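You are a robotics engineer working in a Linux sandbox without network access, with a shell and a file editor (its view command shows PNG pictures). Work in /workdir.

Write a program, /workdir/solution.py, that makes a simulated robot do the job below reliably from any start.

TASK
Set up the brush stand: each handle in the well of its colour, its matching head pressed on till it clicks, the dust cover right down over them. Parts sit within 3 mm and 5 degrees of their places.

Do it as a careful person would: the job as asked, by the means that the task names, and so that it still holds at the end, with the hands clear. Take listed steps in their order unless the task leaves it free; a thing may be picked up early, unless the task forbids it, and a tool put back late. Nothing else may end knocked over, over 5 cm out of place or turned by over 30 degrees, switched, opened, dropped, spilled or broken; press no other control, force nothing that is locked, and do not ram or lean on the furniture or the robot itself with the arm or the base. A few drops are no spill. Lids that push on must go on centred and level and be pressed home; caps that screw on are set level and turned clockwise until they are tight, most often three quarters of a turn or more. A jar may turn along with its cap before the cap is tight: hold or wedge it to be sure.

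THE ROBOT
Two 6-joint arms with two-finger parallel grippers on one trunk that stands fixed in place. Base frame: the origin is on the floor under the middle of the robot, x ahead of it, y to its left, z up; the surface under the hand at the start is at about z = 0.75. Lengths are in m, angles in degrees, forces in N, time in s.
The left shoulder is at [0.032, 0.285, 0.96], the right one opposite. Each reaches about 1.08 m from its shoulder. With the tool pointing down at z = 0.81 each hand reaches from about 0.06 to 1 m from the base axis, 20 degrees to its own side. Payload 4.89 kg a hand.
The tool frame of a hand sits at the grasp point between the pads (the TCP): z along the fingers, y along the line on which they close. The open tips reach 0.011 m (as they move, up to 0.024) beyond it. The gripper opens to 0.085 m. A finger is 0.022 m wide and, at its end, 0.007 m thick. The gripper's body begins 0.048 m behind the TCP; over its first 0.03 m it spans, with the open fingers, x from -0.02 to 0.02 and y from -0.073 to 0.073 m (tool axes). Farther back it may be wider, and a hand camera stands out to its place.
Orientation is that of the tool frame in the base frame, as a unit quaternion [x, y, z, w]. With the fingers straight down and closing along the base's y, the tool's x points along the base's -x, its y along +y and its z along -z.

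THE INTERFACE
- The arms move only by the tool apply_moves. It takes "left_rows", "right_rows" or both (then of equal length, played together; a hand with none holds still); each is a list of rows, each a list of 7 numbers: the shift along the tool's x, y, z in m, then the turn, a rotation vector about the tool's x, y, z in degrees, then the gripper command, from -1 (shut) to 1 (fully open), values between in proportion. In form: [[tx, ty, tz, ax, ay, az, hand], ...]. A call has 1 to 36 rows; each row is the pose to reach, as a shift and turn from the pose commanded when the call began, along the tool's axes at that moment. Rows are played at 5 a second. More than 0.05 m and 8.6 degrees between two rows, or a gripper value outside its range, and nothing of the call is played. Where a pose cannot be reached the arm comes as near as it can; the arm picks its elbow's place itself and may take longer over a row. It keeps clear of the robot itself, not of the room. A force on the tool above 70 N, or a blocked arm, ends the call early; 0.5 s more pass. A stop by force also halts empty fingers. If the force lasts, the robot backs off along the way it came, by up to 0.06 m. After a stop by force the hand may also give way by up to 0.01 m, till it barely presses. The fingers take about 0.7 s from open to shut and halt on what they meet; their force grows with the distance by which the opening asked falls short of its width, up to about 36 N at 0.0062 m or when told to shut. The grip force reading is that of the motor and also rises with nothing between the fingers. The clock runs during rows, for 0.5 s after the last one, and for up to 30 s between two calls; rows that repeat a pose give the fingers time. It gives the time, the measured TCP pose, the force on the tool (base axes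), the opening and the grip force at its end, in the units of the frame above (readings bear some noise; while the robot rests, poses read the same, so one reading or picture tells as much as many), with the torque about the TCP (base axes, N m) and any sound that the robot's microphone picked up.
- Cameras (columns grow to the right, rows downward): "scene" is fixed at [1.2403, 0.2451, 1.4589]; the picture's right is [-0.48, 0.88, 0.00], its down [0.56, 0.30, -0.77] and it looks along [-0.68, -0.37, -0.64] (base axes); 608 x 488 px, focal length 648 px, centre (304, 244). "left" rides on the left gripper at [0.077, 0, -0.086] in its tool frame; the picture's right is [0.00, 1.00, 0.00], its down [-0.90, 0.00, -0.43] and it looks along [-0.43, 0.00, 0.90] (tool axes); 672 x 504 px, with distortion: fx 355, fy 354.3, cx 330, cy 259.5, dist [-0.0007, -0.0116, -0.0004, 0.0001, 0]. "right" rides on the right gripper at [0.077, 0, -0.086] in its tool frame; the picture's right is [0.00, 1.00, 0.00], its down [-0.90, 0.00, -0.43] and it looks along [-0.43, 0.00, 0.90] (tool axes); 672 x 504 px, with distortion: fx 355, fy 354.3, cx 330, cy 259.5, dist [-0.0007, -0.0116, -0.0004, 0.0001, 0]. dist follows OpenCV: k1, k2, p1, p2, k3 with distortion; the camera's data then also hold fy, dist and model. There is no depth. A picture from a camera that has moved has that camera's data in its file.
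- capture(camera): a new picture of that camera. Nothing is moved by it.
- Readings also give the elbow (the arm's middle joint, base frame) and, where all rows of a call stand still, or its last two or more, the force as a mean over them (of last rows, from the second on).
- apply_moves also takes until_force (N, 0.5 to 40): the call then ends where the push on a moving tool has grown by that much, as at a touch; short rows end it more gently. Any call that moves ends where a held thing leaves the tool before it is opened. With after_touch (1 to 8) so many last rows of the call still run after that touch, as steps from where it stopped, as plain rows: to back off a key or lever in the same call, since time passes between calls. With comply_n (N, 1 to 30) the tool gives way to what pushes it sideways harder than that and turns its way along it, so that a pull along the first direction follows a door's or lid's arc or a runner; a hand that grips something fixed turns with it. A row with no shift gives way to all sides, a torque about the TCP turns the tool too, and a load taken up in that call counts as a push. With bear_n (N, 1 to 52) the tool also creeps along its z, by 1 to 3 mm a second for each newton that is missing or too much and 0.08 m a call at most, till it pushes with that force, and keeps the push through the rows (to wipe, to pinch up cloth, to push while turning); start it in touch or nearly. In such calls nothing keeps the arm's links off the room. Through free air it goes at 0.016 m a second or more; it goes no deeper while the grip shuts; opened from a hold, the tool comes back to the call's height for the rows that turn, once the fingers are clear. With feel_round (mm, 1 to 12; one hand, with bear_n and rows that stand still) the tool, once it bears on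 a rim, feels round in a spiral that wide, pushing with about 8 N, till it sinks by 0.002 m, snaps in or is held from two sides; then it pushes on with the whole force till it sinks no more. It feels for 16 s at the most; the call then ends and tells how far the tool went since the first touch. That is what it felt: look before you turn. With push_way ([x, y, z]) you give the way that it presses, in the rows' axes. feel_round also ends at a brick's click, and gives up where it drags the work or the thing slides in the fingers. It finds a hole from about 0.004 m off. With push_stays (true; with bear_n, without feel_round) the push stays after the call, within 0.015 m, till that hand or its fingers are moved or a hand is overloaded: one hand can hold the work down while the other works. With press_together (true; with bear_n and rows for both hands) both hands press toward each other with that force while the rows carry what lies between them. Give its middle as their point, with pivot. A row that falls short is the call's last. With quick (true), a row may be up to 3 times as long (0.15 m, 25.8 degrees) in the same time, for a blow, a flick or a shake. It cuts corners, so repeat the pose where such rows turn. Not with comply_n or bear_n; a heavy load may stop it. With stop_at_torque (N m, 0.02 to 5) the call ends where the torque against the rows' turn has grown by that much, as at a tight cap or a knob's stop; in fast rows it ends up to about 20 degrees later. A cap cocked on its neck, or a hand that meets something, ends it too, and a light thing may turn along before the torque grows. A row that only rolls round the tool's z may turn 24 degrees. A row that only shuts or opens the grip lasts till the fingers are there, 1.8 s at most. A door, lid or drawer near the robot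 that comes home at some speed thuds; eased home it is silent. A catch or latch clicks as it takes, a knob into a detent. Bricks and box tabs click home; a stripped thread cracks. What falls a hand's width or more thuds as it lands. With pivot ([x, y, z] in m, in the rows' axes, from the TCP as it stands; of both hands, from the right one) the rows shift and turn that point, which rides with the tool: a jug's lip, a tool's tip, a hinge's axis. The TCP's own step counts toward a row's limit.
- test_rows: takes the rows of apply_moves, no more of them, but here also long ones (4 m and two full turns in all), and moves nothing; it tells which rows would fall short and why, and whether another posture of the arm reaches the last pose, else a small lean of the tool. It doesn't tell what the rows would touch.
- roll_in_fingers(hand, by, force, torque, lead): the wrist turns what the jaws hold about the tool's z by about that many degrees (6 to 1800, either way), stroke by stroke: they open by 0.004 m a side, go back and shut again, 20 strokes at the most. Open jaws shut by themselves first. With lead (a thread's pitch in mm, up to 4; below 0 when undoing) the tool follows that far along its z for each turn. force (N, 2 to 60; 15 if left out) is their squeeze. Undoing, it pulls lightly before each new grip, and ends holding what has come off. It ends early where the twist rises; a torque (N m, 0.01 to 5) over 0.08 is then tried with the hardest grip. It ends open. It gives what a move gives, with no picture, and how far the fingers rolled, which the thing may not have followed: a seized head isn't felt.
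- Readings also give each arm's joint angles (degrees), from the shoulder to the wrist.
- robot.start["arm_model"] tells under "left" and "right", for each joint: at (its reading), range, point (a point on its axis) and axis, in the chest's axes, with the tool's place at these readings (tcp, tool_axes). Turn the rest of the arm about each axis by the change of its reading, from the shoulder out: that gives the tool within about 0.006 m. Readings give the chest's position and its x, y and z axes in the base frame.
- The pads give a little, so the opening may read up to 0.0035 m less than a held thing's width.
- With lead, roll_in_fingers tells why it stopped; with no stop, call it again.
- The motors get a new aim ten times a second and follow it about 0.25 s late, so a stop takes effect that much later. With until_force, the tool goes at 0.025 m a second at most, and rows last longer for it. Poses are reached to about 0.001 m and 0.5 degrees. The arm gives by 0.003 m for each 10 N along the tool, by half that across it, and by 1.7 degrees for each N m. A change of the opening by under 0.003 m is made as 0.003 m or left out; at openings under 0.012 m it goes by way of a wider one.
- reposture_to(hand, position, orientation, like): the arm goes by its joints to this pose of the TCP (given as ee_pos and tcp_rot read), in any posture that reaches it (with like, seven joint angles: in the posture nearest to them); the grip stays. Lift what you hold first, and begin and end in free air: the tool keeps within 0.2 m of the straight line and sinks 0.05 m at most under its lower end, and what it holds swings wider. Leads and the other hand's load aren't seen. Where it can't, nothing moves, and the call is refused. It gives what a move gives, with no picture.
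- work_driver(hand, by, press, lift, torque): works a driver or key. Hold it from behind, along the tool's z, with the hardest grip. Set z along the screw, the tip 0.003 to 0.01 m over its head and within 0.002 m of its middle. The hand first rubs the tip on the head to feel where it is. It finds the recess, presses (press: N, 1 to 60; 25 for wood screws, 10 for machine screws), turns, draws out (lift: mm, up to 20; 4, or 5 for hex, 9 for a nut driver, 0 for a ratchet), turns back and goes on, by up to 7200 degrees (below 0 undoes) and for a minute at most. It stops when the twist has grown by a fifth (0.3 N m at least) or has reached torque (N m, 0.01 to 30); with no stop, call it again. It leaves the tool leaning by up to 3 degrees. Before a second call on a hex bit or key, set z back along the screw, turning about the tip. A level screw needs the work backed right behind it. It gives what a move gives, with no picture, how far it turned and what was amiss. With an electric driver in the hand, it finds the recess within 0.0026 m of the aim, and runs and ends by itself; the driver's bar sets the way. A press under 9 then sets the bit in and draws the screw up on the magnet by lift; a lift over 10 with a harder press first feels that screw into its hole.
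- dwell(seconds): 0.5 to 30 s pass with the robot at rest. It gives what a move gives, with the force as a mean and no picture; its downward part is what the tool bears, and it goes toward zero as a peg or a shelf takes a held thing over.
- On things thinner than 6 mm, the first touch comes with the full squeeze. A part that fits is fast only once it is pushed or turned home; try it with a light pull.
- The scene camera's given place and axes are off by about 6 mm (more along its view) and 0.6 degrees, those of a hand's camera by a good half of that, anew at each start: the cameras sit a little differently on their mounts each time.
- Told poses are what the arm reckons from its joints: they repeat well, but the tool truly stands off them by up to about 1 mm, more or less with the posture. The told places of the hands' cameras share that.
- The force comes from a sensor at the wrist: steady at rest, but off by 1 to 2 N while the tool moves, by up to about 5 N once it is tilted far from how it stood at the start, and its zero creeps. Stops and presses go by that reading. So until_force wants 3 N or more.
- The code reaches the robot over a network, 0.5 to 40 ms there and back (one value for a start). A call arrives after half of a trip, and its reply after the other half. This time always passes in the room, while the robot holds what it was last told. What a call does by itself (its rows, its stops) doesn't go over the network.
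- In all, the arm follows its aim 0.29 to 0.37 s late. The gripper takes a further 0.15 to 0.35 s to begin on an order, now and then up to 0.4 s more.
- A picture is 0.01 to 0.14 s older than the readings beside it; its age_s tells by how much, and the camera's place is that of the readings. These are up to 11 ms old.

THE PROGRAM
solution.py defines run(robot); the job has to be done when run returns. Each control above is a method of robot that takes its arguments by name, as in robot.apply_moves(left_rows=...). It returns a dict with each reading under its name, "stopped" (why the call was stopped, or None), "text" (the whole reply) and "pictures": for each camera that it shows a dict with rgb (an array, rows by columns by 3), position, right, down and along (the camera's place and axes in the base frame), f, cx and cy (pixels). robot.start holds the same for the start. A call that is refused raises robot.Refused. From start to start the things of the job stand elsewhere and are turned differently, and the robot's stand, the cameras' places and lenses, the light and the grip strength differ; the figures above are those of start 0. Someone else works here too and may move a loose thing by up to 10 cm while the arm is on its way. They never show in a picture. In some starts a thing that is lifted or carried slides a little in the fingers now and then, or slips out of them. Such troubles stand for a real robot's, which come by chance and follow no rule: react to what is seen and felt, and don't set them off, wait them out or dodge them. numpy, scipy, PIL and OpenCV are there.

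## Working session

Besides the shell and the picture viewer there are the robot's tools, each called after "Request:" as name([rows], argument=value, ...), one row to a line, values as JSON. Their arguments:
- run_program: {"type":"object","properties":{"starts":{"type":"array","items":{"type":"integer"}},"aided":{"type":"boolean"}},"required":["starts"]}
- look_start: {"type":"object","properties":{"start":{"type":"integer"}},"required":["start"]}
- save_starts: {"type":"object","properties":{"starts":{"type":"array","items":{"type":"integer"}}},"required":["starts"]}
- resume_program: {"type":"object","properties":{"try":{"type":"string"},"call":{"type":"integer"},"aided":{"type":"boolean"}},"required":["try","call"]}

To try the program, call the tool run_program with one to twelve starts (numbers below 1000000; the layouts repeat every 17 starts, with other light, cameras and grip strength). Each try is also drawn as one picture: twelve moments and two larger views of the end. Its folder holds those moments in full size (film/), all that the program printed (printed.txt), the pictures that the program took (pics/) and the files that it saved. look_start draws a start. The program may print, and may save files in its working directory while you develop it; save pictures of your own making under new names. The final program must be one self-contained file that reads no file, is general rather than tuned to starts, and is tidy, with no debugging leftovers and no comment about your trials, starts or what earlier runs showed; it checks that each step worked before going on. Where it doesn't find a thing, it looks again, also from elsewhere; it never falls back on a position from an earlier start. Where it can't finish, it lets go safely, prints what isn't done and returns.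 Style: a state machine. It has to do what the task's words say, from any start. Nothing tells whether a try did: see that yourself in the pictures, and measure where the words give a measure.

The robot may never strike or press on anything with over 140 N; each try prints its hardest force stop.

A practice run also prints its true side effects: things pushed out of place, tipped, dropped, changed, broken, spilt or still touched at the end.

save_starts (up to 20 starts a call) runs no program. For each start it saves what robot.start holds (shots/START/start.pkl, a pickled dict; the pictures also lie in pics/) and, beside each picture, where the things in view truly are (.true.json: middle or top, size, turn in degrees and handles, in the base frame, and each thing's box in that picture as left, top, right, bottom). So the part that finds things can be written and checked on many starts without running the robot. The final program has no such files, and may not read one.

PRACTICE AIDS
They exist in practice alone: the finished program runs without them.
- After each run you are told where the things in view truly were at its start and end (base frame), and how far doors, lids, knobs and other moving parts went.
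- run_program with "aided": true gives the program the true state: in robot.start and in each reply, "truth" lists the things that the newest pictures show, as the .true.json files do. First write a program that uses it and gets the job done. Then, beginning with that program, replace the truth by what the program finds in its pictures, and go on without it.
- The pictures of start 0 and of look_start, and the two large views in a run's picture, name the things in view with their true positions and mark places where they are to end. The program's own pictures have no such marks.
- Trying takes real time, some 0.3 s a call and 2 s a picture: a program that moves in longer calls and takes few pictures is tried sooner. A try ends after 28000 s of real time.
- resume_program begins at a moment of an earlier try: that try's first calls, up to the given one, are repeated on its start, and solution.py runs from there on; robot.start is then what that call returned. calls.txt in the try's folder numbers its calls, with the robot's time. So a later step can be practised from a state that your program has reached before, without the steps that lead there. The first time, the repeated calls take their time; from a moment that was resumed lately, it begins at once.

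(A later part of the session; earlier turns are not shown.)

Request:
run_program(starts=[5013,5014,5015,5016,5017,5018,5019,5020,5021,5022,5023,5024], aided=true)

```text
start 5013: the program ran to its end; ended at 596 s after 279 calls; force stops 0; side effects: none; picture: runs/034_start5013/film.png
truly, at the start (base frame, m): brush stand middle [0.881, -0.14, 0.771], turned -89.0 degrees; brush handle middle [0.788, 0.108, 0.801], turned 107.0 degrees; brush handle middle [0.752, 0.228, 0.801], turned 107.0 degrees; brush handle middle [0.8, 0.067, 0.801], turned 107.0 degrees; brush handle middle [0.776, 0.148, 0.801], turned 107.0 degrees; brush handle middle [0.764, 0.188, 0.801], turned 107.0 degrees; dust cover middle [0.862, 0.174, 0.843], turned 107.0 degrees; powder brush head middle [0.808, -0.313, 0.768], turned -152.0 degrees; blusher brush head middle [0.797, -0.485, 0.785], turned 70.0 degrees; contour brush head middle [0.825, -0.406, 0.782], turned 70.0 degrees; blending brush head middle [0.785, -0.26, 0.757], turned 112.0 degrees; shader brush head middle [0.811, -0.445, 0.778], turned 70.0 degrees; brush head board middle [0.825, -0.406, 0.758], turned -110.0 degrees; handle board middle [0.824, 0.162, 0.765], turned -73.0 degrees
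truly, at the end (base frame, m): brush stand middle [0.881, -0.14, 0.771], turned -89.0 degrees; brush handle middle [0.88, -0.064, 0.805], turned 73.0 degrees; brush handle middle [0.881, -0.102, 0.805], turned 106.0 degrees; brush handle middle [0.881, -0.139, 0.805], turned 77.0 degrees; brush handle middle [0.882, -0.177, 0.805], turned 84.0 degrees; brush handle middle [0.883, -0.216, 0.805], turned 89.0 degrees; dust cover middle [0.882, -0.139, 0.847], turned 91.0 degrees; powder brush head middle [0.88, -0.064, 0.87], turned -167.0 degrees; blusher brush head middle [0.881, -0.102, 0.868], turned 101.0 degrees; contour brush head middle [0.881, -0.139, 0.865], turned 71.0 degrees; blending brush head middle [0.882, -0.177, 0.863], turned 164.0 degrees; shader brush head middle [0.883, -0.216, 0.861], turned 90.0 degrees
truly, parts that move: spray bottle trigger turns from 0 (shut) to 20 (open) degrees: -0 at the start, -0 to -0 on the way, -0 at the end; pencil drawer slides from 0 (shut) to 190 (open) mm: 68 at the start, 68 to 68 on the way, 68 at the end; top desk drawer slides from 0 (shut) to 343 (open) mm: 0 at the start, 0 to 0 on the way, 0 at the end
The brush stand is set up.

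start 5014: the program ran to its end; ended at 612 s after 277 calls; force stops 0; side effects: none; picture: runs/034_start5014/film.png
truly, at the start (base frame, m): brush stand middle [0.901, -0.212, 0.771], turned -92.0 degrees; brush handle middle [0.784, 0.096, 0.801], turned 84.0 degrees; brush handle middle [0.796, 0.221, 0.801], turned 84.0 degrees; brush handle middle [0.78, 0.054, 0.801], turned 84.0 degrees; brush handle middle [0.788, 0.137, 0.801], turned 84.0 degrees; brush handle middle [0.792, 0.179, 0.801], turned 84.0 degrees; dust cover middle [0.878, 0.129, 0.843], turned 84.0 degrees; powder brush head middle [0.787, -0.335, 0.788], turned 97.0 degrees; blusher brush head middle [0.763, -0.482, 0.767], turned -142.0 degrees; contour brush head middle [0.792, -0.377, 0.782], turned 97.0 degrees; blending brush head middle [0.782, -0.294, 0.781], turned 97.0 degrees; shader brush head middle [0.817, -0.408, 0.766], turned -128.0 degrees; brush head board middle [0.792, -0.377, 0.758], turned -83.0 degrees; handle board middle [0.838, 0.132, 0.765], turned -96.0 degrees
truly, at the end (base frame, m): brush stand middle [0.901, -0.212, 0.771], turned -92.0 degrees; brush handle middle [0.903, -0.136, 0.805], turned 85.0 degrees; brush handle middle [0.902, -0.174, 0.805], turned 87.0 degrees; brush handle middle [0.901, -0.212, 0.805], turned 85.0 degrees; brush handle middle [0.9, -0.25, 0.805], turned 92.0 degrees; brush handle middle [0.899, -0.288, 0.805], turned 89.0 degrees; dust cover middle [0.901, -0.211, 0.847], turned 88.0 degrees; powder brush head middle [0.903, -0.136, 0.87], turned 98.0 degrees; blusher brush head middle [0.902, -0.174, 0.868], turned -149.0 degrees; contour brush head middle [0.901, -0.212, 0.864], turned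 86.0 degrees; blending brush head middle [0.9, -0.25, 0.864], turned 158.0 degrees; shader brush head middle [0.899, -0.288, 0.86], turned 139.0 degrees; brush head board middle [0.792, -0.377, 0.758], turned -83.0 degrees
truly, parts that move: spray bottle trigger turns from 0 (shut) to 20 (open) degrees: -0 at the start, -0 to -0 on the way, -0 at the end; pencil drawer slides from 0 (shut) to 190 (open) mm: 68 at the start, 68 to 68 on the way, 68 at the end
The brush stand is set up.

start 5015: the program ran to its end; ended at 512 s after 246 calls; force stops 0; side effects: none; picture: runs/034_start5015/film.png
truly, at the start (base frame, m): brush stand middle [0.846, -0.128, 0.771], turned -91.0 degrees; brush handle middle [0.733, 0.1, 0.801], turned 98.0 degrees; brush handle middle [0.715, 0.224, 0.801], turned 98.0 degrees; brush handle middle [0.739, 0.058, 0.801], turned 98.0 degrees; brush handle middle [0.727, 0.141, 0.801], turned 98.0 degrees; brush handle middle [0.721, 0.183, 0.801], turned 98.0 degrees; dust cover middle [0.816, 0.154, 0.843], turned 98.0 degrees; powder brush head middle [0.717, -0.306, 0.788], turned 102.0 degrees; blusher brush head middle [0.743, -0.43, 0.785], turned 102.0 degrees; contour brush head middle [0.726, -0.348, 0.782], turned 102.0 degrees; blending brush head middle [0.708, -0.265, 0.781], turned 102.0 degrees; shader brush head middle [0.734, -0.389, 0.778], turned 102.0 degrees; handle board middle [0.777, 0.148, 0.765], turned -82.0 degrees; brush head board middle [0.726, -0.348, 0.758], turned -78.0 degrees; microfibre cloth middle [1.017, 0.193, 0.753], its own corners [[0.901, 0.301, 0.753], [0.907, 0.084, 0.754], [1.127, 0.089, 0.753], [1.121, 0.306, 0.754]], 100% lying open; sponge middle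 [0.95, 0.38, 0.766]
truly, at the end (base frame, m): brush stand middle [0.846, -0.128, 0.771], turned -91.0 degrees; brush handle middle [0.848, -0.052, 0.805], turned 78.0 degrees; brush handle middle [0.847, -0.09, 0.805], turned 97.0 degrees; brush handle middle [0.846, -0.128, 0.805], turned 78.0 degrees; brush handle middle [0.846, -0.166, 0.805], turned 86.0 degrees; brush handle middle [0.845, -0.204, 0.805], turned 86.0 degrees; dust cover middle [0.846, -0.129, 0.847], turned 89.0 degrees; powder brush head middle [0.848, -0.052, 0.87], turned 86.0 degrees; blusher brush head middle [0.848, -0.09, 0.867], turned 94.0 degrees; contour brush head middle [0.846, -0.128, 0.864], turned 82.0 degrees; blending brush head middle [0.846, -0.166, 0.863], turned 152.0 degrees; shader brush head middle [0.845, -0.204, 0.861], turned 92.0 degrees; brush head board middle [0.726, -0.348, 0.758], turned -78.0 degrees
truly, parts that move: spray bottle trigger turns from 0 (shut) to 20 (open) degrees: -0 at the start, -0 to -0 on the way, -0 at the end; pencil drawer slides from 0 (shut) to 190 (open) mm: 68 at the start, 68 to 68 on the way, 68 at the end; top desk drawer slides from 0 (shut) to 343 (open) mm: 0 at the start, 0 to 0 on the way, 0 at the end
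The brush stand is set up.

start 5016: the program ran to its end; ended at 605 s after 297 calls; force stops 0; side effects: none; picture: runs/034_start5016/film.png
truly, at the start (base frame, m): brush stand middle [0.895, -0.106, 0.771], turned 98.0 degrees; brush handle middle [0.776, 0.181, 0.801], turned 89.0 degrees; brush handle middle [0.779, 0.307, 0.801], turned 89.0 degrees; brush handle middle [0.775, 0.139, 0.801], turned 89.0 degrees; brush handle middle [0.777, 0.223, 0.801], turned 89.0 degrees; brush handle middle [0.778, 0.265, 0.801], turned 89.0 degrees; dust cover middle [0.867, 0.221, 0.843], turned 89.0 degrees; powder brush head middle [0.793, -0.223, 0.788], turned 90.0 degrees; blusher brush head middle [0.793, -0.349, 0.785], turned 90.0 degrees; contour brush head middle [0.793, -0.265, 0.782], turned 90.0 degrees; blending brush head middle [0.709, -0.191, 0.757], turned -11.0 degrees; shader brush head middle [0.753, -0.289, 0.757], turned -165.0 degrees; brush head board middle [0.793, -0.265, 0.758], turned -90.0 degrees
truly, at the end (base frame, m): brush stand middle [0.895, -0.106, 0.771], turned 98.0 degrees; brush handle middle [0.905, -0.181, 0.805], turned 86.0 degrees; brush handle middle [0.9, -0.144, 0.805], turned 64.0 degrees; brush handle middle [0.895, -0.106, 0.805], turned 84.0 degrees; brush handle middle [0.89, -0.069, 0.805], turned 79.0 degrees; brush handle middle [0.885, -0.031, 0.805], turned 82.0 degrees; dust cover middle [0.895, -0.106, 0.847], turned 97.0 degrees; powder brush head middle [0.905, -0.181, 0.87], turned 113.0 degrees; blusher brush head middle [0.9, -0.144, 0.868], turned 112.0 degrees; contour brush head middle [0.895, -0.106, 0.865], turned 84.0 degrees; blending brush head middle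 [0.89, -0.069, 0.863], turned 120.0 degrees; shader brush head middle [0.885, -0.031, 0.861], turned -146.0 degrees
truly, parts that move: spray bottle trigger turns from 0 (shut) to 20 (open) degrees: -0 at the start, -0 to -0 on the way, -0 at the end; pencil drawer slides from 0 (shut) to 190 (open) mm: 68 at the start, 68 to 68 on the way, 68 at the end; top desk drawer slides from 0 (shut) to 343 (open) mm: 0 at the start, 0 to 0 on the way, 0 at the end
The brush stand is set up.

start 5017: the program ran to its end; ended at 583 s after 271 calls; force stops 0; side effects: none; picture: runs/034_start5017/film.png
truly, at the start (base frame, m): brush stand middle [0.898, -0.156, 0.771], turned -94.0 degrees; brush handle middle [0.745, 0.118, 0.801], turned 88.0 degrees; brush handle middle [0.75, 0.244, 0.801], turned 88.0 degrees; brush handle middle [0.744, 0.076, 0.801], turned 88.0 degrees; brush handle middle [0.747, 0.16, 0.801], turned 88.0 degrees; brush handle middle [0.748, 0.202, 0.801], turned 88.0 degrees; dust cover middle [0.837, 0.157, 0.843], turned 88.0 degrees; powder brush head middle [0.769, -0.333, 0.788], turned 92.0 degrees; blusher brush head middle [0.795, -0.503, 0.766], turned -124.0 degrees; contour brush head middle [0.77, -0.375, 0.782], turned 92.0 degrees; blending brush head middle [0.807, -0.245, 0.757], turned 93.0 degrees; shader brush head middle [0.782, -0.41, 0.765], turned -13.0 degrees; brush head board middle [0.77, -0.375, 0.758], turned -88.0 degrees; handle board middle [0.797, 0.158, 0.765], turned -92.0 degrees; brush pot middle [1.015, -0.275, 0.798], turned -90.0 degrees
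truly, at the end (base frame, m): brush stand middle [0.898, -0.156, 0.771], turned -94.0 degrees; brush handle middle [0.903, -0.08, 0.805], turned 72.0 degrees; brush handle middle [0.901, -0.118, 0.805], turned 78.0 degrees; brush handle middle [0.898, -0.156, 0.805], turned 71.0 degrees; brush handle middle [0.895, -0.194, 0.805], turned 86.0 degrees; brush handle middle [0.893, -0.231, 0.805], turned 83.0 degrees; dust cover middle [0.898, -0.156, 0.847], turned 86.0 degrees; powder brush head middle [0.903, -0.08, 0.87], turned 69.0 degrees; blusher brush head middle [0.901, -0.118, 0.867], turned 163.0 degrees; contour brush head middle [0.898, -0.156, 0.864], turned 81.0 degrees; blending brush head middle [0.896, -0.194, 0.864], turned 150.0 degrees; shader brush head middle [0.893, -0.231, 0.86], turned 168.0 degrees; brush head board middle [0.77, -0.375, 0.758], turned -88.0 degrees
truly, parts that move: spray bottle trigger turns from 0 (shut) to 20 (open) degrees: -0 at the start, -0 to -0 on the way, -0 at the end; pencil drawer slides from 0 (shut) to 190 (open) mm: 68 at the start, 68 to 68 on the way, 68 at the end; top desk drawer slides from 0 (shut) to 343 (open) mm: 0 at the start, 0 to 0 on the way, 0 at the end
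The brush stand is set up.

start 5018: the program ran to its end; ended at 549 s after 252 calls; force stops 0; side effects: none; picture: runs/034_start5018/film.png
truly, at the start (base frame, m): brush stand middle [0.892, -0.142, 0.771], turned 98.0 degrees; brush handle middle [0.74, 0.181, 0.801], turned 86.0 degrees; brush handle middle [0.748, 0.307, 0.801], turned 86.0 degrees; brush handle middle [0.737, 0.139, 0.801], turned 86.0 degrees; brush handle middle [0.743, 0.223, 0.801], turned 86.0 degrees; brush handle middle [0.746, 0.265, 0.801], turned 86.0 degrees; dust cover middle [0.833, 0.217, 0.843], turned 86.0 degrees; powder brush head middle [0.769, -0.231, 0.788], turned 101.0 degrees; blusher brush head middle [0.793, -0.355, 0.785], turned 101.0 degrees; contour brush head middle [0.777, -0.272, 0.782], turned 101.0 degrees; blending brush head middle [0.761, -0.19, 0.781], turned 101.0 degrees; shader brush head middle [0.84, -0.337, 0.757], turned 129.0 degrees; brush head board middle [0.777, -0.272, 0.758], turned -79.0 degrees; handle board middle [0.793, 0.22, 0.765], turned -94.0 degrees
truly, at the end (base frame, m): brush stand middle [0.892, -0.142, 0.771], turned 98.0 degrees; brush handle middle [0.902, -0.217, 0.805], turned 84.0 degrees; brush handle middle [0.897, -0.179, 0.805], turned 75.0 degrees; brush handle middle [0.892, -0.142, 0.805], turned 85.0 degrees; brush handle middle [0.887, -0.104, 0.805], turned 76.0 degrees; brush handle middle [0.882, -0.067, 0.805], turned 68.0 degrees; dust cover middle [0.892, -0.142, 0.847], turned 97.0 degrees; powder brush head middle [0.902, -0.217, 0.87], turned 125.0 degrees; blusher brush head middle [0.897, -0.179, 0.867], turned 109.0 degrees; contour brush head middle [0.892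, -0.142, 0.865], turned 79.0 degrees; blending brush head middle [0.887, -0.104, 0.864], turned 179.0 degrees; shader brush head middle [0.882, -0.067, 0.86], turned -42.0 degrees
truly, parts that move: pencil drawer slides from 0 (shut) to 190 (open) mm: 68 at the start, 68 to 68 on the way, 68 at the end; top desk drawer slides from 0 (shut) to 343 (open) mm: 0 at the start, 0 to 0 on the way, 0 at the end
The brush stand is set up.

start 5019: the program ran to its end; ended at 531 s after 255 calls; force stops 0; side effects: none; picture: runs/034_start5019/film.png
truly, at the start (base frame, m): brush stand middle [0.752, 0.07, 0.771], turned -86.0 degrees; brush handle middle [0.639, 0.321, 0.801], turned 99.0 degrees; brush handle middle [0.618, 0.445, 0.801], turned 99.0 degrees; brush handle middle [0.645, 0.279, 0.801], turned 99.0 degrees; brush handle middle [0.632, 0.362, 0.801], turned 99.0 degrees; brush handle middle [0.625, 0.403, 0.801], turned 99.0 degrees; dust cover middle [0.721, 0.376, 0.843], turned 99.0 degrees; powder brush head middle [0.635, -0.161, 0.788], turned 102.0 degrees; blusher brush head middle [0.661, -0.285, 0.785], turned 102.0 degrees; contour brush head middle [0.644, -0.202, 0.782], turned 102.0 degrees; blending brush head middle [0.664, -0.047, 0.757], turned 117.0 degrees; shader brush head middle [0.652, -0.244, 0.778], turned 102.0 degrees; brush head board middle [0.644, -0.202, 0.758], turned -78.0 degrees; handle board middle [0.681, 0.37, 0.765], turned -81.0 degrees; sponge middle [0.85, 0.58, 0.766]; spray bottle middle [0.89, 0.705, 0.885], turned 180.0 degrees
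truly, at the end (base frame, m): brush stand middle [0.752, 0.07, 0.771], turned -86.0 degrees; brush handle middle [0.747, 0.147, 0.805], turned 83.0 degrees; brush handle middle [0.749, 0.108, 0.805], turned 49.0 degrees; brush handle middle [0.752, 0.071, 0.805], turned 79.0 degrees; brush handle middle [0.755, 0.033, 0.805], turned 95.0 degrees; brush handle middle [0.757, -0.005, 0.805], turned 77.0 degrees; dust cover middle [0.752, 0.071, 0.847], turned 94.0 degrees; powder brush head middle [0.747, 0.147, 0.87], turned 94.0 degrees; blusher brush head middle [0.749, 0.108, 0.867], turned 102.0 degrees; contour brush head middle [0.752, 0.071, 0.864], turned 81.0 degrees; blending brush head middle [0.755, 0.033, 0.864], turned -160.0 degrees; shader brush head middle [0.757, -0.005, 0.86], turned 92.0 degrees; handle board middle [0.681, 0.37, 0.765], turned -81.0 degrees; eyebrow pencil cap middle [0.705, -0.473, 0.755], turned 54.0 degrees; eyeliner brush middle [0.704, -0.567, 0.753], turned -37.0 degrees; pencil drawer middle [0.6, -0.459, 0.691], slid to 0.068 (shut 0.0, open 0.19)
truly, parts that move: pencil drawer slides from 0 (shut) to 190 (open) mm: 68 at the start, 68 to 68 on the way, 68 at the end; top desk drawer slides from 0 (shut) to 343 (open) mm: 0 at the start, 0 to 0 on the way, 0 at the end
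The brush stand is set up.

start 5020: the program ran to its end; ended at 531 s after 253 calls; force stops 0; side effects: none; picture: runs/034_start5020/film.png
truly, at the start (base frame, m): brush stand middle [0.801, -0.122, 0.771], turned -84.0 degrees; brush handle middle [0.719, 0.111, 0.801], turned 87.0 degrees; brush handle middle [0.727, 0.237, 0.801], turned 87.0 degrees; brush handle middle [0.717, 0.069, 0.801], turned 87.0 degrees; brush handle middle [0.722, 0.153, 0.801], turned 87.0 degrees; brush handle middle [0.724, 0.195, 0.801], turned 87.0 degrees; dust cover middle [0.812, 0.147, 0.843], turned 87.0 degrees; powder brush head middle [0.727, -0.348, 0.788], turned 85.0 degrees; blusher brush head middle [0.715, -0.474, 0.785], turned 85.0 degrees; contour brush head middle [0.723, -0.39, 0.782], turned 85.0 degrees; blending brush head middle [0.731, -0.306, 0.781], turned 85.0 degrees; shader brush head middle [0.719, -0.432, 0.778], turned 85.0 degrees; brush head board middle [0.723, -0.39, 0.758], turned -95.0 degrees; handle board middle [0.772, 0.15, 0.765], turned -93.0 degrees
truly, at the end (base frame, m): brush stand middle [0.801, -0.122, 0.771], turned -84.0 degrees; brush handle middle [0.794, -0.046, 0.805], turned 81.0 degrees; brush handle middle [0.797, -0.084, 0.805], turned 96.0 degrees; brush handle middle [0.801, -0.122, 0.805], turned 78.0 degrees; brush handle middle [0.805, -0.16, 0.805], turned 92.0 degrees; brush handle middle [0.808, -0.198, 0.805], turned 98.0 degrees; dust cover middle [0.801, -0.122, 0.847], turned 95.0 degrees; powder brush head middle [0.794, -0.046, 0.87], turned 74.0 degrees; blusher brush head middle [0.797, -0.084, 0.868], turned 106.0 degrees; contour brush head middle [0.801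, -0.122, 0.865], turned 79.0 degrees; blending brush head middle [0.805, -0.16, 0.863], turned 162.0 degrees; shader brush head middle [0.808, -0.198, 0.86], turned 110.0 degrees; brush head board middle [0.723, -0.39, 0.758], turned -95.0 degrees
truly, parts that move: top desk drawer slides from 0 (shut) to 343 (open) mm: 0 at the start, 0 to 0 on the way, 0 at the end; pencil drawer slides from 0 (shut) to 190 (open) mm: 68 at the start, 68 to 68 on the way, 68 at the end
The brush stand is set up.

start 5021: the program ran to its end; ended at 378 s after 211 calls; force stops 0; side effects: none; picture: runs/034_start5021/film.png
truly, at the start (base frame, m): brush stand middle [0.89, 0.022, 0.771], turned -88.0 degrees; brush handle middle [0.79, 0.222, 0.801], turned 91.0 degrees; brush handle middle [0.789, 0.348, 0.801], turned 91.0 degrees; brush handle middle [0.791, 0.18, 0.801], turned 91.0 degrees; brush handle middle [0.79, 0.264, 0.801], turned 91.0 degrees; brush handle middle [0.789, 0.306, 0.801], turned 91.0 degrees; dust cover middle [0.88, 0.265, 0.843], turned 91.0 degrees; powder brush head middle [0.796, -0.188, 0.788], turned 91.0 degrees; blusher brush head middle [0.798, -0.314, 0.785], turned 91.0 degrees; contour brush head middle [0.796, -0.23, 0.782], turned 91.0 degrees; blending brush head middle [0.749, -0.147, 0.757], turned -173.0 degrees; shader brush head middle [0.779, -0.267, 0.765], turned -87.0 degrees; handle board middle [0.84, 0.264, 0.765], turned -89.0 degrees; brush head board middle [0.796, -0.23, 0.758], turned -89.0 degrees
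truly, at the end (base frame, m): brush stand middle [0.89, 0.022, 0.771], turned -88.0 degrees; brush handle middle [0.887, 0.098, 0.805], turned 115.0 degrees; brush handle middle [0.888, 0.06, 0.805], turned 91.0 degrees; brush handle middle [0.891, 0.022, 0.805], turned 81.0 degrees; brush handle middle [0.863, 0.139, 0.757], turned 91.0 degrees; brush handle middle [0.893, -0.054, 0.805], turned 51.0 degrees; dust cover middle [0.835, 0.544, 0.835], turned 90.0 degrees; powder brush head middle [0.796, -0.188, 0.788], turned 91.0 degrees; blusher brush head middle [0.798, -0.314, 0.785], turned 91.0 degrees; contour brush head middle [0.796, -0.23, 0.782], turned 91.0 degrees; blending brush head middle [0.749, -0.147, 0.757], turned -173.0 degrees; shader brush head middle [0.779, -0.267, 0.765], turned -87.0 degrees
truly, parts that move: pencil drawer slides from 0 (shut) to 190 (open) mm: 68 at the start, 68 to 68 on the way, 68 at the end; top desk drawer slides from 0 (shut) to 343 (open) mm: 0 at the start, 0 to 0 on the way, 0 at the end
Not in place: yellow handle, blue head, yellow head, purple head, teal head, pink head, dust cover

start 5022: the program ran to its end; ended at 721 s after 341 calls; force stops 0; side effects: none; picture: runs/034_start5022/film.png
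truly, at the start (base frame, m): brush stand middle [0.827, -0.209, 0.771], turned -91.0 degrees; brush handle middle [0.705, 0.058, 0.801], turned 91.0 degrees; brush handle middle [0.702, 0.184, 0.801], turned 91.0 degrees; brush handle middle [0.706, 0.016, 0.801], turned 91.0 degrees; brush handle middle [0.704, 0.1, 0.801], turned 91.0 degrees; brush handle middle [0.703, 0.142, 0.801], turned 91.0 degrees; dust cover middle [0.794, 0.102, 0.843], turned 91.0 degrees; powder brush head middle [0.743, -0.323, 0.788], turned 90.0 degrees; blusher brush head middle [0.782, -0.455, 0.766], turned -48.0 degrees; contour brush head middle [0.743, -0.365, 0.782], turned 90.0 degrees; blending brush head middle [0.743, -0.281, 0.781], turned 90.0 degrees; shader brush head middle [0.706, -0.392, 0.757], turned -150.0 degrees; handle board middle [0.754, 0.101, 0.765], turned -89.0 degrees; brush head board middle [0.743, -0.365, 0.758], turned -90.0 degrees
truly, at the end (base frame, m): brush stand middle [0.827, -0.209, 0.771], turned -91.0 degrees; brush handle middle [0.828, -0.133, 0.805], turned 85.0 degrees; brush handle middle [0.827, -0.171, 0.805], turned 92.0 degrees; brush handle middle [0.827, -0.209, 0.805], turned 79.0 degrees; brush handle middle [0.826, -0.247, 0.805], turned 90.0 degrees; brush handle middle [0.826, -0.285, 0.805], turned 90.0 degrees; dust cover middle [0.826, -0.209, 0.847], turned 88.0 degrees; powder brush head middle [0.829, -0.133, 0.87], turned 42.0 degrees; blusher brush head middle [0.827, -0.172, 0.868], turned -134.0 degrees; contour brush head middle [0.827, -0.209, 0.865], turned 77.0 degrees; blending brush head middle [0.826, -0.247, 0.863], turned 160.0 degrees; shader brush head middle [0.826, -0.285, 0.861], turned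 -156.0 degrees; brush head board middle [0.743, -0.365, 0.758], turned -90.0 degrees
truly, parts that move: pencil drawer slides from 0 (shut) to 190 (open) mm: 68 at the start, 68 to 68 on the way, 68 at the end; top desk drawer slides from 0 (shut) to 343 (open) mm: 0 at the start, 0 to 0 on the way, 0 at the end
The brush stand is set up.

start 5023: the program ran to its end; ended at 526 s after 265 calls; force stops 0; side effects: none; picture: runs/034_start5023/film.png
truly, at the start (base frame, m): brush stand middle [0.76, -0.023, 0.771], turned -85.0 degrees; brush handle middle [0.671, 0.202, 0.801], turned 98.0 degrees; brush handle middle [0.653, 0.327, 0.801], turned 98.0 degrees; brush handle middle [0.677, 0.161, 0.801], turned 98.0 degrees; brush handle middle [0.665, 0.244, 0.801], turned 98.0 degrees; brush handle middle [0.659, 0.285, 0.801], turned 98.0 degrees; dust cover middle [0.754, 0.257, 0.843], turned 98.0 degrees; powder brush head middle [0.666, -0.242, 0.788], turned 91.0 degrees; blusher brush head middle [0.713, -0.368, 0.767], turned 11.0 degrees; contour brush head middle [0.667, -0.284, 0.782], turned 91.0 degrees; blending brush head middle [0.665, -0.2, 0.781], turned 91.0 degrees; shader brush head middle [0.668, -0.326, 0.778], turned 91.0 degrees; brush head board middle [0.667, -0.284, 0.758], turned -89.0 degrees; handle board middle [0.715, 0.251, 0.765], turned -82.0 degrees; brush pot middle [0.915, -0.175, 0.798], turned -90.0 degrees
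truly, at the end (base frame, m): brush stand middle [0.76, -0.023, 0.771], turned -85.0 degrees; brush handle middle [0.753, 0.053, 0.805], turned 86.0 degrees; brush handle middle [0.757, 0.015, 0.805], turned 106.0 degrees; brush handle middle [0.76, -0.022, 0.805], turned 86.0 degrees; brush handle middle [0.764, -0.06, 0.805], turned 94.0 degrees; brush handle middle [0.767, -0.098, 0.805], turned 95.0 degrees; dust cover middle [0.76, -0.023, 0.847], turned 95.0 degrees; powder brush head middle [0.753, 0.053, 0.87], turned 83.0 degrees; blusher brush head middle [0.757, 0.015, 0.868], turned -172.0 degrees; contour brush head middle [0.76, -0.022, 0.865], turned 72.0 degrees; blending brush head middle [0.764, -0.06, 0.864], turned 109.0 degrees; shader brush head middle [0.767, -0.098, 0.86], turned 99.0 degrees; brush head board middle [0.667, -0.284, 0.758], turned -89.0 degrees; eyebrow pencil cap middle [0.755, -0.573, 0.755], turned 54.0 degrees; pencil drawer middle [0.65, -0.559, 0.691], slid to 0.068 (shut 0.0, open 0.19); handle board middle [0.715, 0.251, 0.765], turned -82.0 degrees
truly, parts that move: pencil drawer slides from 0 (shut) to 190 (open) mm: 68 at the start, 68 to 68 on the way, 68 at the end; spray bottle trigger turns from 0 (shut) to 20 (open) degrees: -0 at the start, -0 to -0 on the way, -0 at the end; top desk drawer slides from 0 (shut) to 343 (open) mm: 0 at the start, 0 to 0 on the way, 0 at the end
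The brush stand is set up.

start 5024: the program ran to its end; ended at 680 s after 332 calls; force stops 0; side effects: none; picture: runs/034_start5024/film.png
truly, at the start (base frame, m): brush stand middle [0.867, -0.075, 0.771], turned 86.0 degrees; brush handle middle [0.785, 0.138, 0.801], turned 101.0 degrees; brush handle middle [0.761, 0.261, 0.801], turned 101.0 degrees; brush handle middle [0.793, 0.097, 0.801], turned 101.0 degrees; brush handle middle [0.777, 0.179, 0.801], turned 101.0 degrees; brush handle middle [0.769, 0.22, 0.801], turned 101.0 degrees; dust cover middle [0.865, 0.196, 0.843], turned 101.0 degrees; powder brush head middle [0.808, -0.276, 0.788], turned 83.0 degrees; blusher brush head middle [0.698, -0.446, 0.76], turned 21.0 degrees; contour brush head middle [0.803, -0.318, 0.782], turned 83.0 degrees; blending brush head middle [0.813, -0.235, 0.781], turned 83.0 degrees; shader brush head middle [0.798, -0.36, 0.778], turned 83.0 degrees; brush head board middle [0.803, -0.318, 0.758], turned -97.0 degrees
truly, at the end (base frame, m): brush stand middle [0.867, -0.075, 0.771], turned 86.0 degrees; brush handle middle [0.861, -0.15, 0.805], turned 173.0 degrees; brush handle middle [0.864, -0.113, 0.805], turned 91.0 degrees; brush handle middle [0.867, -0.074, 0.805], turned 78.0 degrees; brush handle middle [0.87, -0.037, 0.805], turned 65.0 degrees; brush handle middle [0.873, 0.001, 0.805], turned 62.0 degrees; dust cover middle [0.867, -0.074, 0.847], turned 86.0 degrees; powder brush head middle [0.862, -0.15, 0.87], turned 96.0 degrees; blusher brush head middle [0.864, -0.113, 0.867], turned -169.0 degrees; contour brush head middle [0.867, -0.075, 0.864], turned 70.0 degrees; blending brush head middle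 [0.87, -0.037, 0.864], turned 85.0 degrees; shader brush head middle [0.873, 0.001, 0.861], turned 71.0 degrees
truly, parts that move: top desk drawer slides from 0 (shut) to 343 (open) mm: 0 at the start, 0 to 0 on the way, 0 at the end; pencil drawer slides from 0 (shut) to 190 (open) mm: 68 at the start, 68 to 68 on the way, 68 at the end
The brush stand is set up.
```

```bash
cd /workdir/dev; python3 brief.py 034 12 | cut -c1-165
```

```text
== 034_start5013 end calls 279 pics 92 t=596 real 1075 cpu 43
[0] t=0 overview  r
  saw dust cover err [ 17.   12.3 -14. ] tilt 0/0 yaw 113.4/107.0
[53] t=96 put_in purple handle r
  [59] touch 12.0: stop off seat [-0.8 -0.1  0.4] F [0.6 0.1 2.7] w 12.9
[121] t=237 put_in teal handle r
  [127] touch 12.0: stop off seat [ 1.6  0.5 30.8] F [0.1 0.8 2. ] w 12.9
  [131] touch 12.0: stop off seat [-1.3 -0.4  0.9] F [0.8 0.8 1.9] w 12.9
[225] t=466 lay_down yellow head r
  [227] touch 4.0: stop off seat [-99.7  22.8 -82.6] F [ 0.4 -0.5  0.5] w 14.1
== 034_start5014 end calls 277 pics 93 t=612 real 1089 cpu 37
[3] t=6 calibrate  r
  cpu 9
[149] t=310 take purple head r
  [153] TRUE MOVED shader brush head: by [-5.  2. -1.] to [0.812, -0.406, 0.765] yaw -128.0->161.0 tilt 87->94 tcp [0.774, -0.38, 0.783]
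[169] t=355 take teal head r
  [175] TRUE in hand: tool [-3.5  0.3  9.5] world [ 2.   0.4 -9.9] tilt 103 (thought 65)
[175] t=365 carry teal head r
  [177] !! Trouble: the teal head has swung round in the fingers
[178] t=374 lay_down teal head r
  [180] touch 4.0: stop off seat [-87.7 120.2 -62.6] F [0.8 0.2 0.7] w 13.5
  [182] TRUE MOVED blusher brush head: by [ -1.  17. -11.] to [0.813, -0.063, 0.76] yaw -118.0->162.0 tilt 120->82 tcp [0.814, -0.07, 0.797]
== 034_start5015 end calls 246 pics 82 t=512 real 897 cpu 33
[3] t=5 calibrate  r
  cpu 9
== 034_start5016 end calls 297 pics 101 t=606 real 1105 cpu 44
[0] t=0 overview  r
  saw dust cover err [ 30.1  16.7 -26.1] tilt 0/0 yaw 86.6/89.0
[5] t=7 calibrate  r
  cpu 9
[147] t=274 take yellow head r
  [148] TRUE MOVED blending brush head: by [20. 65.  0.] to [0.729, -0.126, 0.757] yaw -11.0->162.0 tilt 89->88 tcp [0.708, -0.174, 0.816]
  [149] !! Trouble: the yellow head has been moved
[200] t=392 put_in teal head r
  [207] touch 6.0: stop off seat [0.1 0.5 6.9] F [ 0.3 -1.3  3. ] w 16.1
[223] t=439 put_in pink head r
  [229] TRUE MOVED powder brush head: by [-4. -1.  0.] to [0.905, -0.181, 0.87] yaw 113.0->113.0 tilt 3->1 tcp [0.89, -0.188, 0.853]
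[242] t=480 lay_down blue head r
... 1 more
== 034_start5017 end calls 271 pics 90 t=583 real 1049 cpu 41
[3] t=5 calibrate  r
  cpu 8
[51] t=89 carry purple handle r
  [52] TRUE in hand: tool [1.6 0.5 2.2] world [ 0.   0.5 -2.8] tilt 0 (thought 0)
[217] t=455 lay_down yellow head r
  [219] touch 4.0: stop off seat [-96.4  13.  -81.8] F [0.3 0.4 1.2] w 46.7
== 034_start5018 end calls 252 pics 84 t=549 real 1016 cpu 32
[5] t=8 calibrate  r
  cpu 9
== 034_start5019 end calls 255 pics 86 t=531 real 958 cpu 34
[0] t=0 overview  r
  saw dust cover err [  9.5   3.9 -12.7] tilt 0/0 yaw 100.0/99.0
[9] t=13 calibrate  r
  cpu 8
== 034_start5020 end calls 253 pics 83 t=531 real 1017 cpu 32
[3] t=5 calibrate  r
  cpu 9
[175] t=353 put_in purple head r
  [182] touch 6.0: stop off seat [-1.   0.6  6.8] F [-2.6  1.8 -0.9] w 15.6
== 034_start5021 end calls 211 pics 85 t=378 real 635 cpu 41
[0] t=0 overview  r
  saw dust cover err [-12.4   5.    6.3] tilt 0/0 yaw 90.4/91.0
[5] t=8 calibrate  r
  cpu 9
[85] t=155 carry yellow handle r
  [86] TRUE in hand: tool [ 38.9  44.9 102.7] world [  38.    50.8 -100.3] tilt 90 (thought 0)
  [86] !! Trouble: the yellow handle slipped out of the fingers
[144] t=271 lay_down dust cover l
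  [146] touch 4.0: stop off seat [-54.7 523.2 -13. ] F [-0.7 -1.1 -2. ] w 24.0
[156] t=299 roll_out yellow handle r
  [156] !! Trouble: the right hand has no way to take the yellow handle
[162] t=307 roll_out yellow handle r
... 17 more
== 034_start5022 end calls 341 pics 115 t=721 real 1360 cpu 56
[0] t=0 overview  r
  stand change [-4.2 -0.1 -4.1] 0.10 err [-3.1  1.6 -2.4] 0.0
[14] t=26 calibrate  l
  cpu 9
[185] t=376 carry pink head r
  [186] TRUE in hand: tool [60.9  3.6  1.7] world [-33.9   3.5 -50.6] tilt 80 (thought 1)
  [186] !! Trouble: the pink head slipped out of the fingers
[186] t=378 recover pink head r
  [187] TRUE MOVED powder brush head: by [ -29. -121.    0.] to [0.696, -0.313, 0.762] yaw -168.0->-30.0 tilt 80->81 tcp [0.741, -0.195, 0.808]
[211] t=426 lay_down teal head r
  [213] touch 4.0: stop off seat [-90.7  37.9 -81.2] F [-1.6  2.3  2. ] w 14.0
[248] t=511 lay_down blue head r
... 5 more
== 034_start5023 end calls 265 pics 89 t=526 real 941 cpu 32
[5] t=7 calibrate  r
  cpu 8
[246] t=485 put_in dust cover r
  [254] touch 4.0: stop off seat [ 0.3 -0.1 30. ] F [-2.5  1.2 -0.3] w 23.6
  [258] touch 4.0: stop off seat [-0.3 -0.3  0.8] F [-2.4  0.9 -0.3] w 23.6
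== 034_start5024 end calls 332 pics 114 t=680 real 1228 cpu 45
[5] t=8 calibrate  r
  cpu 9
[69] t=127 carry pink handle r
  [70] TRUE in hand: tool [54.2 12.9 82.3] world [  1.1  13.6 -98.4] tilt 90 (thought 0)
  [70] !! Trouble: the pink handle slipped out of the fingers
[127] t=240 put_in teal handle r
  [133] touch 12.0: stop off seat [ 1.7 -0.1 31.1] F [-0.2  1.   1.7] w 12.8
  [137] touch 12.0: stop off seat [-1.8 -0.5  1. ] F [0.4 0.5 1.3] w 12.8
[151] t=285 lay_down pink handle r
  [153] touch 4.0: stop off seat [-98.4 126.9  -5.2] F [-0.1  0.4  1.6] w 12.8
[170] t=326 put_in pink handle r
  [176] touch 12.0: stop off seat [-0.3  0.1  0.1] F [0.3 1.3 1.7] w 12.8
... 5 more
```

```bash
cd /workdir/dev; wc -l p*.py; ls ../runs | tail -15
```

```text
   138 p10_head.py
    96 p20_robot.py
   153 p30_vision.py
   124 p35_stand.py
   267 p40_rods.py
   242 p45_boxes.py
   217 p50_room.py
   239 p60_arm.py
   265 p70_plan.py
   534 p80_job.py
     9 pp.py
  2284 total
033_start5010
033_start5011
033_start5012
034_start5013
034_start5014
034_start5015
034_start5016
034_start5017
034_start5018
034_start5019
034_start5020
034_start5021
034_start5022
034_start5023
034_start5024
```

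```bash
cd /workdir; cat runs/034_start5021/log.txt | cut -c1-220 | tail -80; ls runs/034_start5021
```

```text
[128] t=236 put_in teal handle l
    [130] touch 12.0: stop off seat [ 0.2 -0.1  0.2] F [ 0.5 -0.7  0.5] w 12.8
[132] t=248 make_room yellow handle l
[134] t=253 locate dust cover l
    saw dust cover err [ 0.3 -0.5 -0.7] tilt 0/0 yaw 90.7/91.0
[138] t=259 take dust cover l
    saw dust cover err [ 0.2 -0.4 -0.7] tilt 0/0 yaw 90.7/91.0
    [143] TRUE in hand: tool [-0.1  0.5 -0.7] world [-0.2  0.5  0.7] tilt 0 (thought 0) yaw 0.3
[144] t=271 lay_down dust cover l
    [146] touch 4.0: stop off seat [-54.7 523.2 -13. ] F [-0.7 -1.1 -2. ] w 24.0
[150] t=290 locate yellow handle r
    saw yellow handle err [-0.8  1.  -0.1] tilt 90/90 az 1
[156] t=299 take yellow handle r
[156] t=299 roll_out yellow handle r
    [156] !! Trouble: the right hand has no way to take the yellow handle
[156] t=299 recover yellow handle r
[156] t=299 survey yellow handle r
[156] t=299 locate yellow handle r
    saw yellow handle err [-0.6  0.9 -0.1] tilt 90/90 az 1
[162] t=307 take yellow handle r
[162] t=307 roll_out yellow handle r
    [162] !! Trouble: the right hand has no way to take the yellow handle
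[162] t=307 recover yellow handle r
[162] t=307 survey yellow handle r
[162] t=307 locate yellow handle r
    saw yellow handle err [-0.9  0.9 -0.1] tilt 90/90 az 1
[168] t=315 take yellow handle r
[168] t=315 roll_out yellow handle r
    [168] !! Trouble: the right hand has no way to take the yellow handle
[168] t=315 recover yellow handle r
[168] t=315 survey yellow handle r
[168] t=315 locate yellow handle r
    saw yellow handle err [-0.9  0.8 -0.1] tilt 90/90 az 1
[174] t=324 take yellow handle r
[174] t=324 roll_out yellow handle r
    [174] !! Trouble: the right hand has no way to take the yellow handle
[174] t=324 recover yellow handle r
[174] t=324 survey yellow handle r
[174] t=324 locate yellow handle r
    saw yellow handle err [-0.5  0.9 -0. ] tilt 90/90 az 1
[180] t=332 take yellow handle r
[180] t=332 roll_out yellow handle r
    [180] !! Trouble: the right hand has no way to take the yellow handle
[180] t=332 recover yellow handle r
[180] t=332 survey yellow handle r
[180] t=332 locate yellow handle r
    saw yellow handle err [-0.6  1.  -0. ] tilt 90/90 az 1
[186] t=340 take yellow handle r
[186] t=340 roll_out yellow handle r
    [186] !! Trouble: the right hand has no way to take the yellow handle
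[186] t=340 recover yellow handle r
[186] t=340 survey yellow handle r
[186] t=340 locate yellow handle r
    saw yellow handle err [-0.8  0.9 -0. ] tilt 90/90 az 1
[192] t=348 take yellow handle r
[192] t=348 roll_out yellow handle r
    [192] !! Trouble: the right hand has no way to take the yellow handle
[192] t=348 recover yellow handle r
[192] t=348 survey yellow handle r
[192] t=348 locate yellow handle r
    saw yellow handle err [-0.6  0.8 -0. ] tilt 90/90 az 1
[198] t=356 take yellow handle r
[198] t=356 roll_out yellow handle r
    [198] !! Trouble: the right hand has no way to take the yellow handle
[198] t=356 recover yellow handle r
[198] t=356 survey yellow handle r
[198] t=356 locate yellow handle r
    saw yellow handle err [-0.5  0.8 -0. ] tilt 90/90 az 1
[204] t=364 take yellow handle r
[204] t=364 roll_out yellow handle r
    [204] !! Trouble: the right hand has no way to take the yellow handle
[204] t=364 recover yellow handle r
[204] t=364 survey yellow handle r
[204] t=364 locate yellow handle r
    saw yellow handle err [-0.9  0.8 -0.1] tilt 90/90 az 1
[210] t=373 take yellow handle r
[210] t=373 roll_out yellow handle r
    [210] !! Trouble: the right hand has no way to take the yellow handle
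[210] t=373 give_up yellow handle r
end calls 211 pics 85 t=378 real 635 cpu 41
calls.txt
film
film.png
log.txt
pics
printed.txt
rec.pkl
solution.py
```

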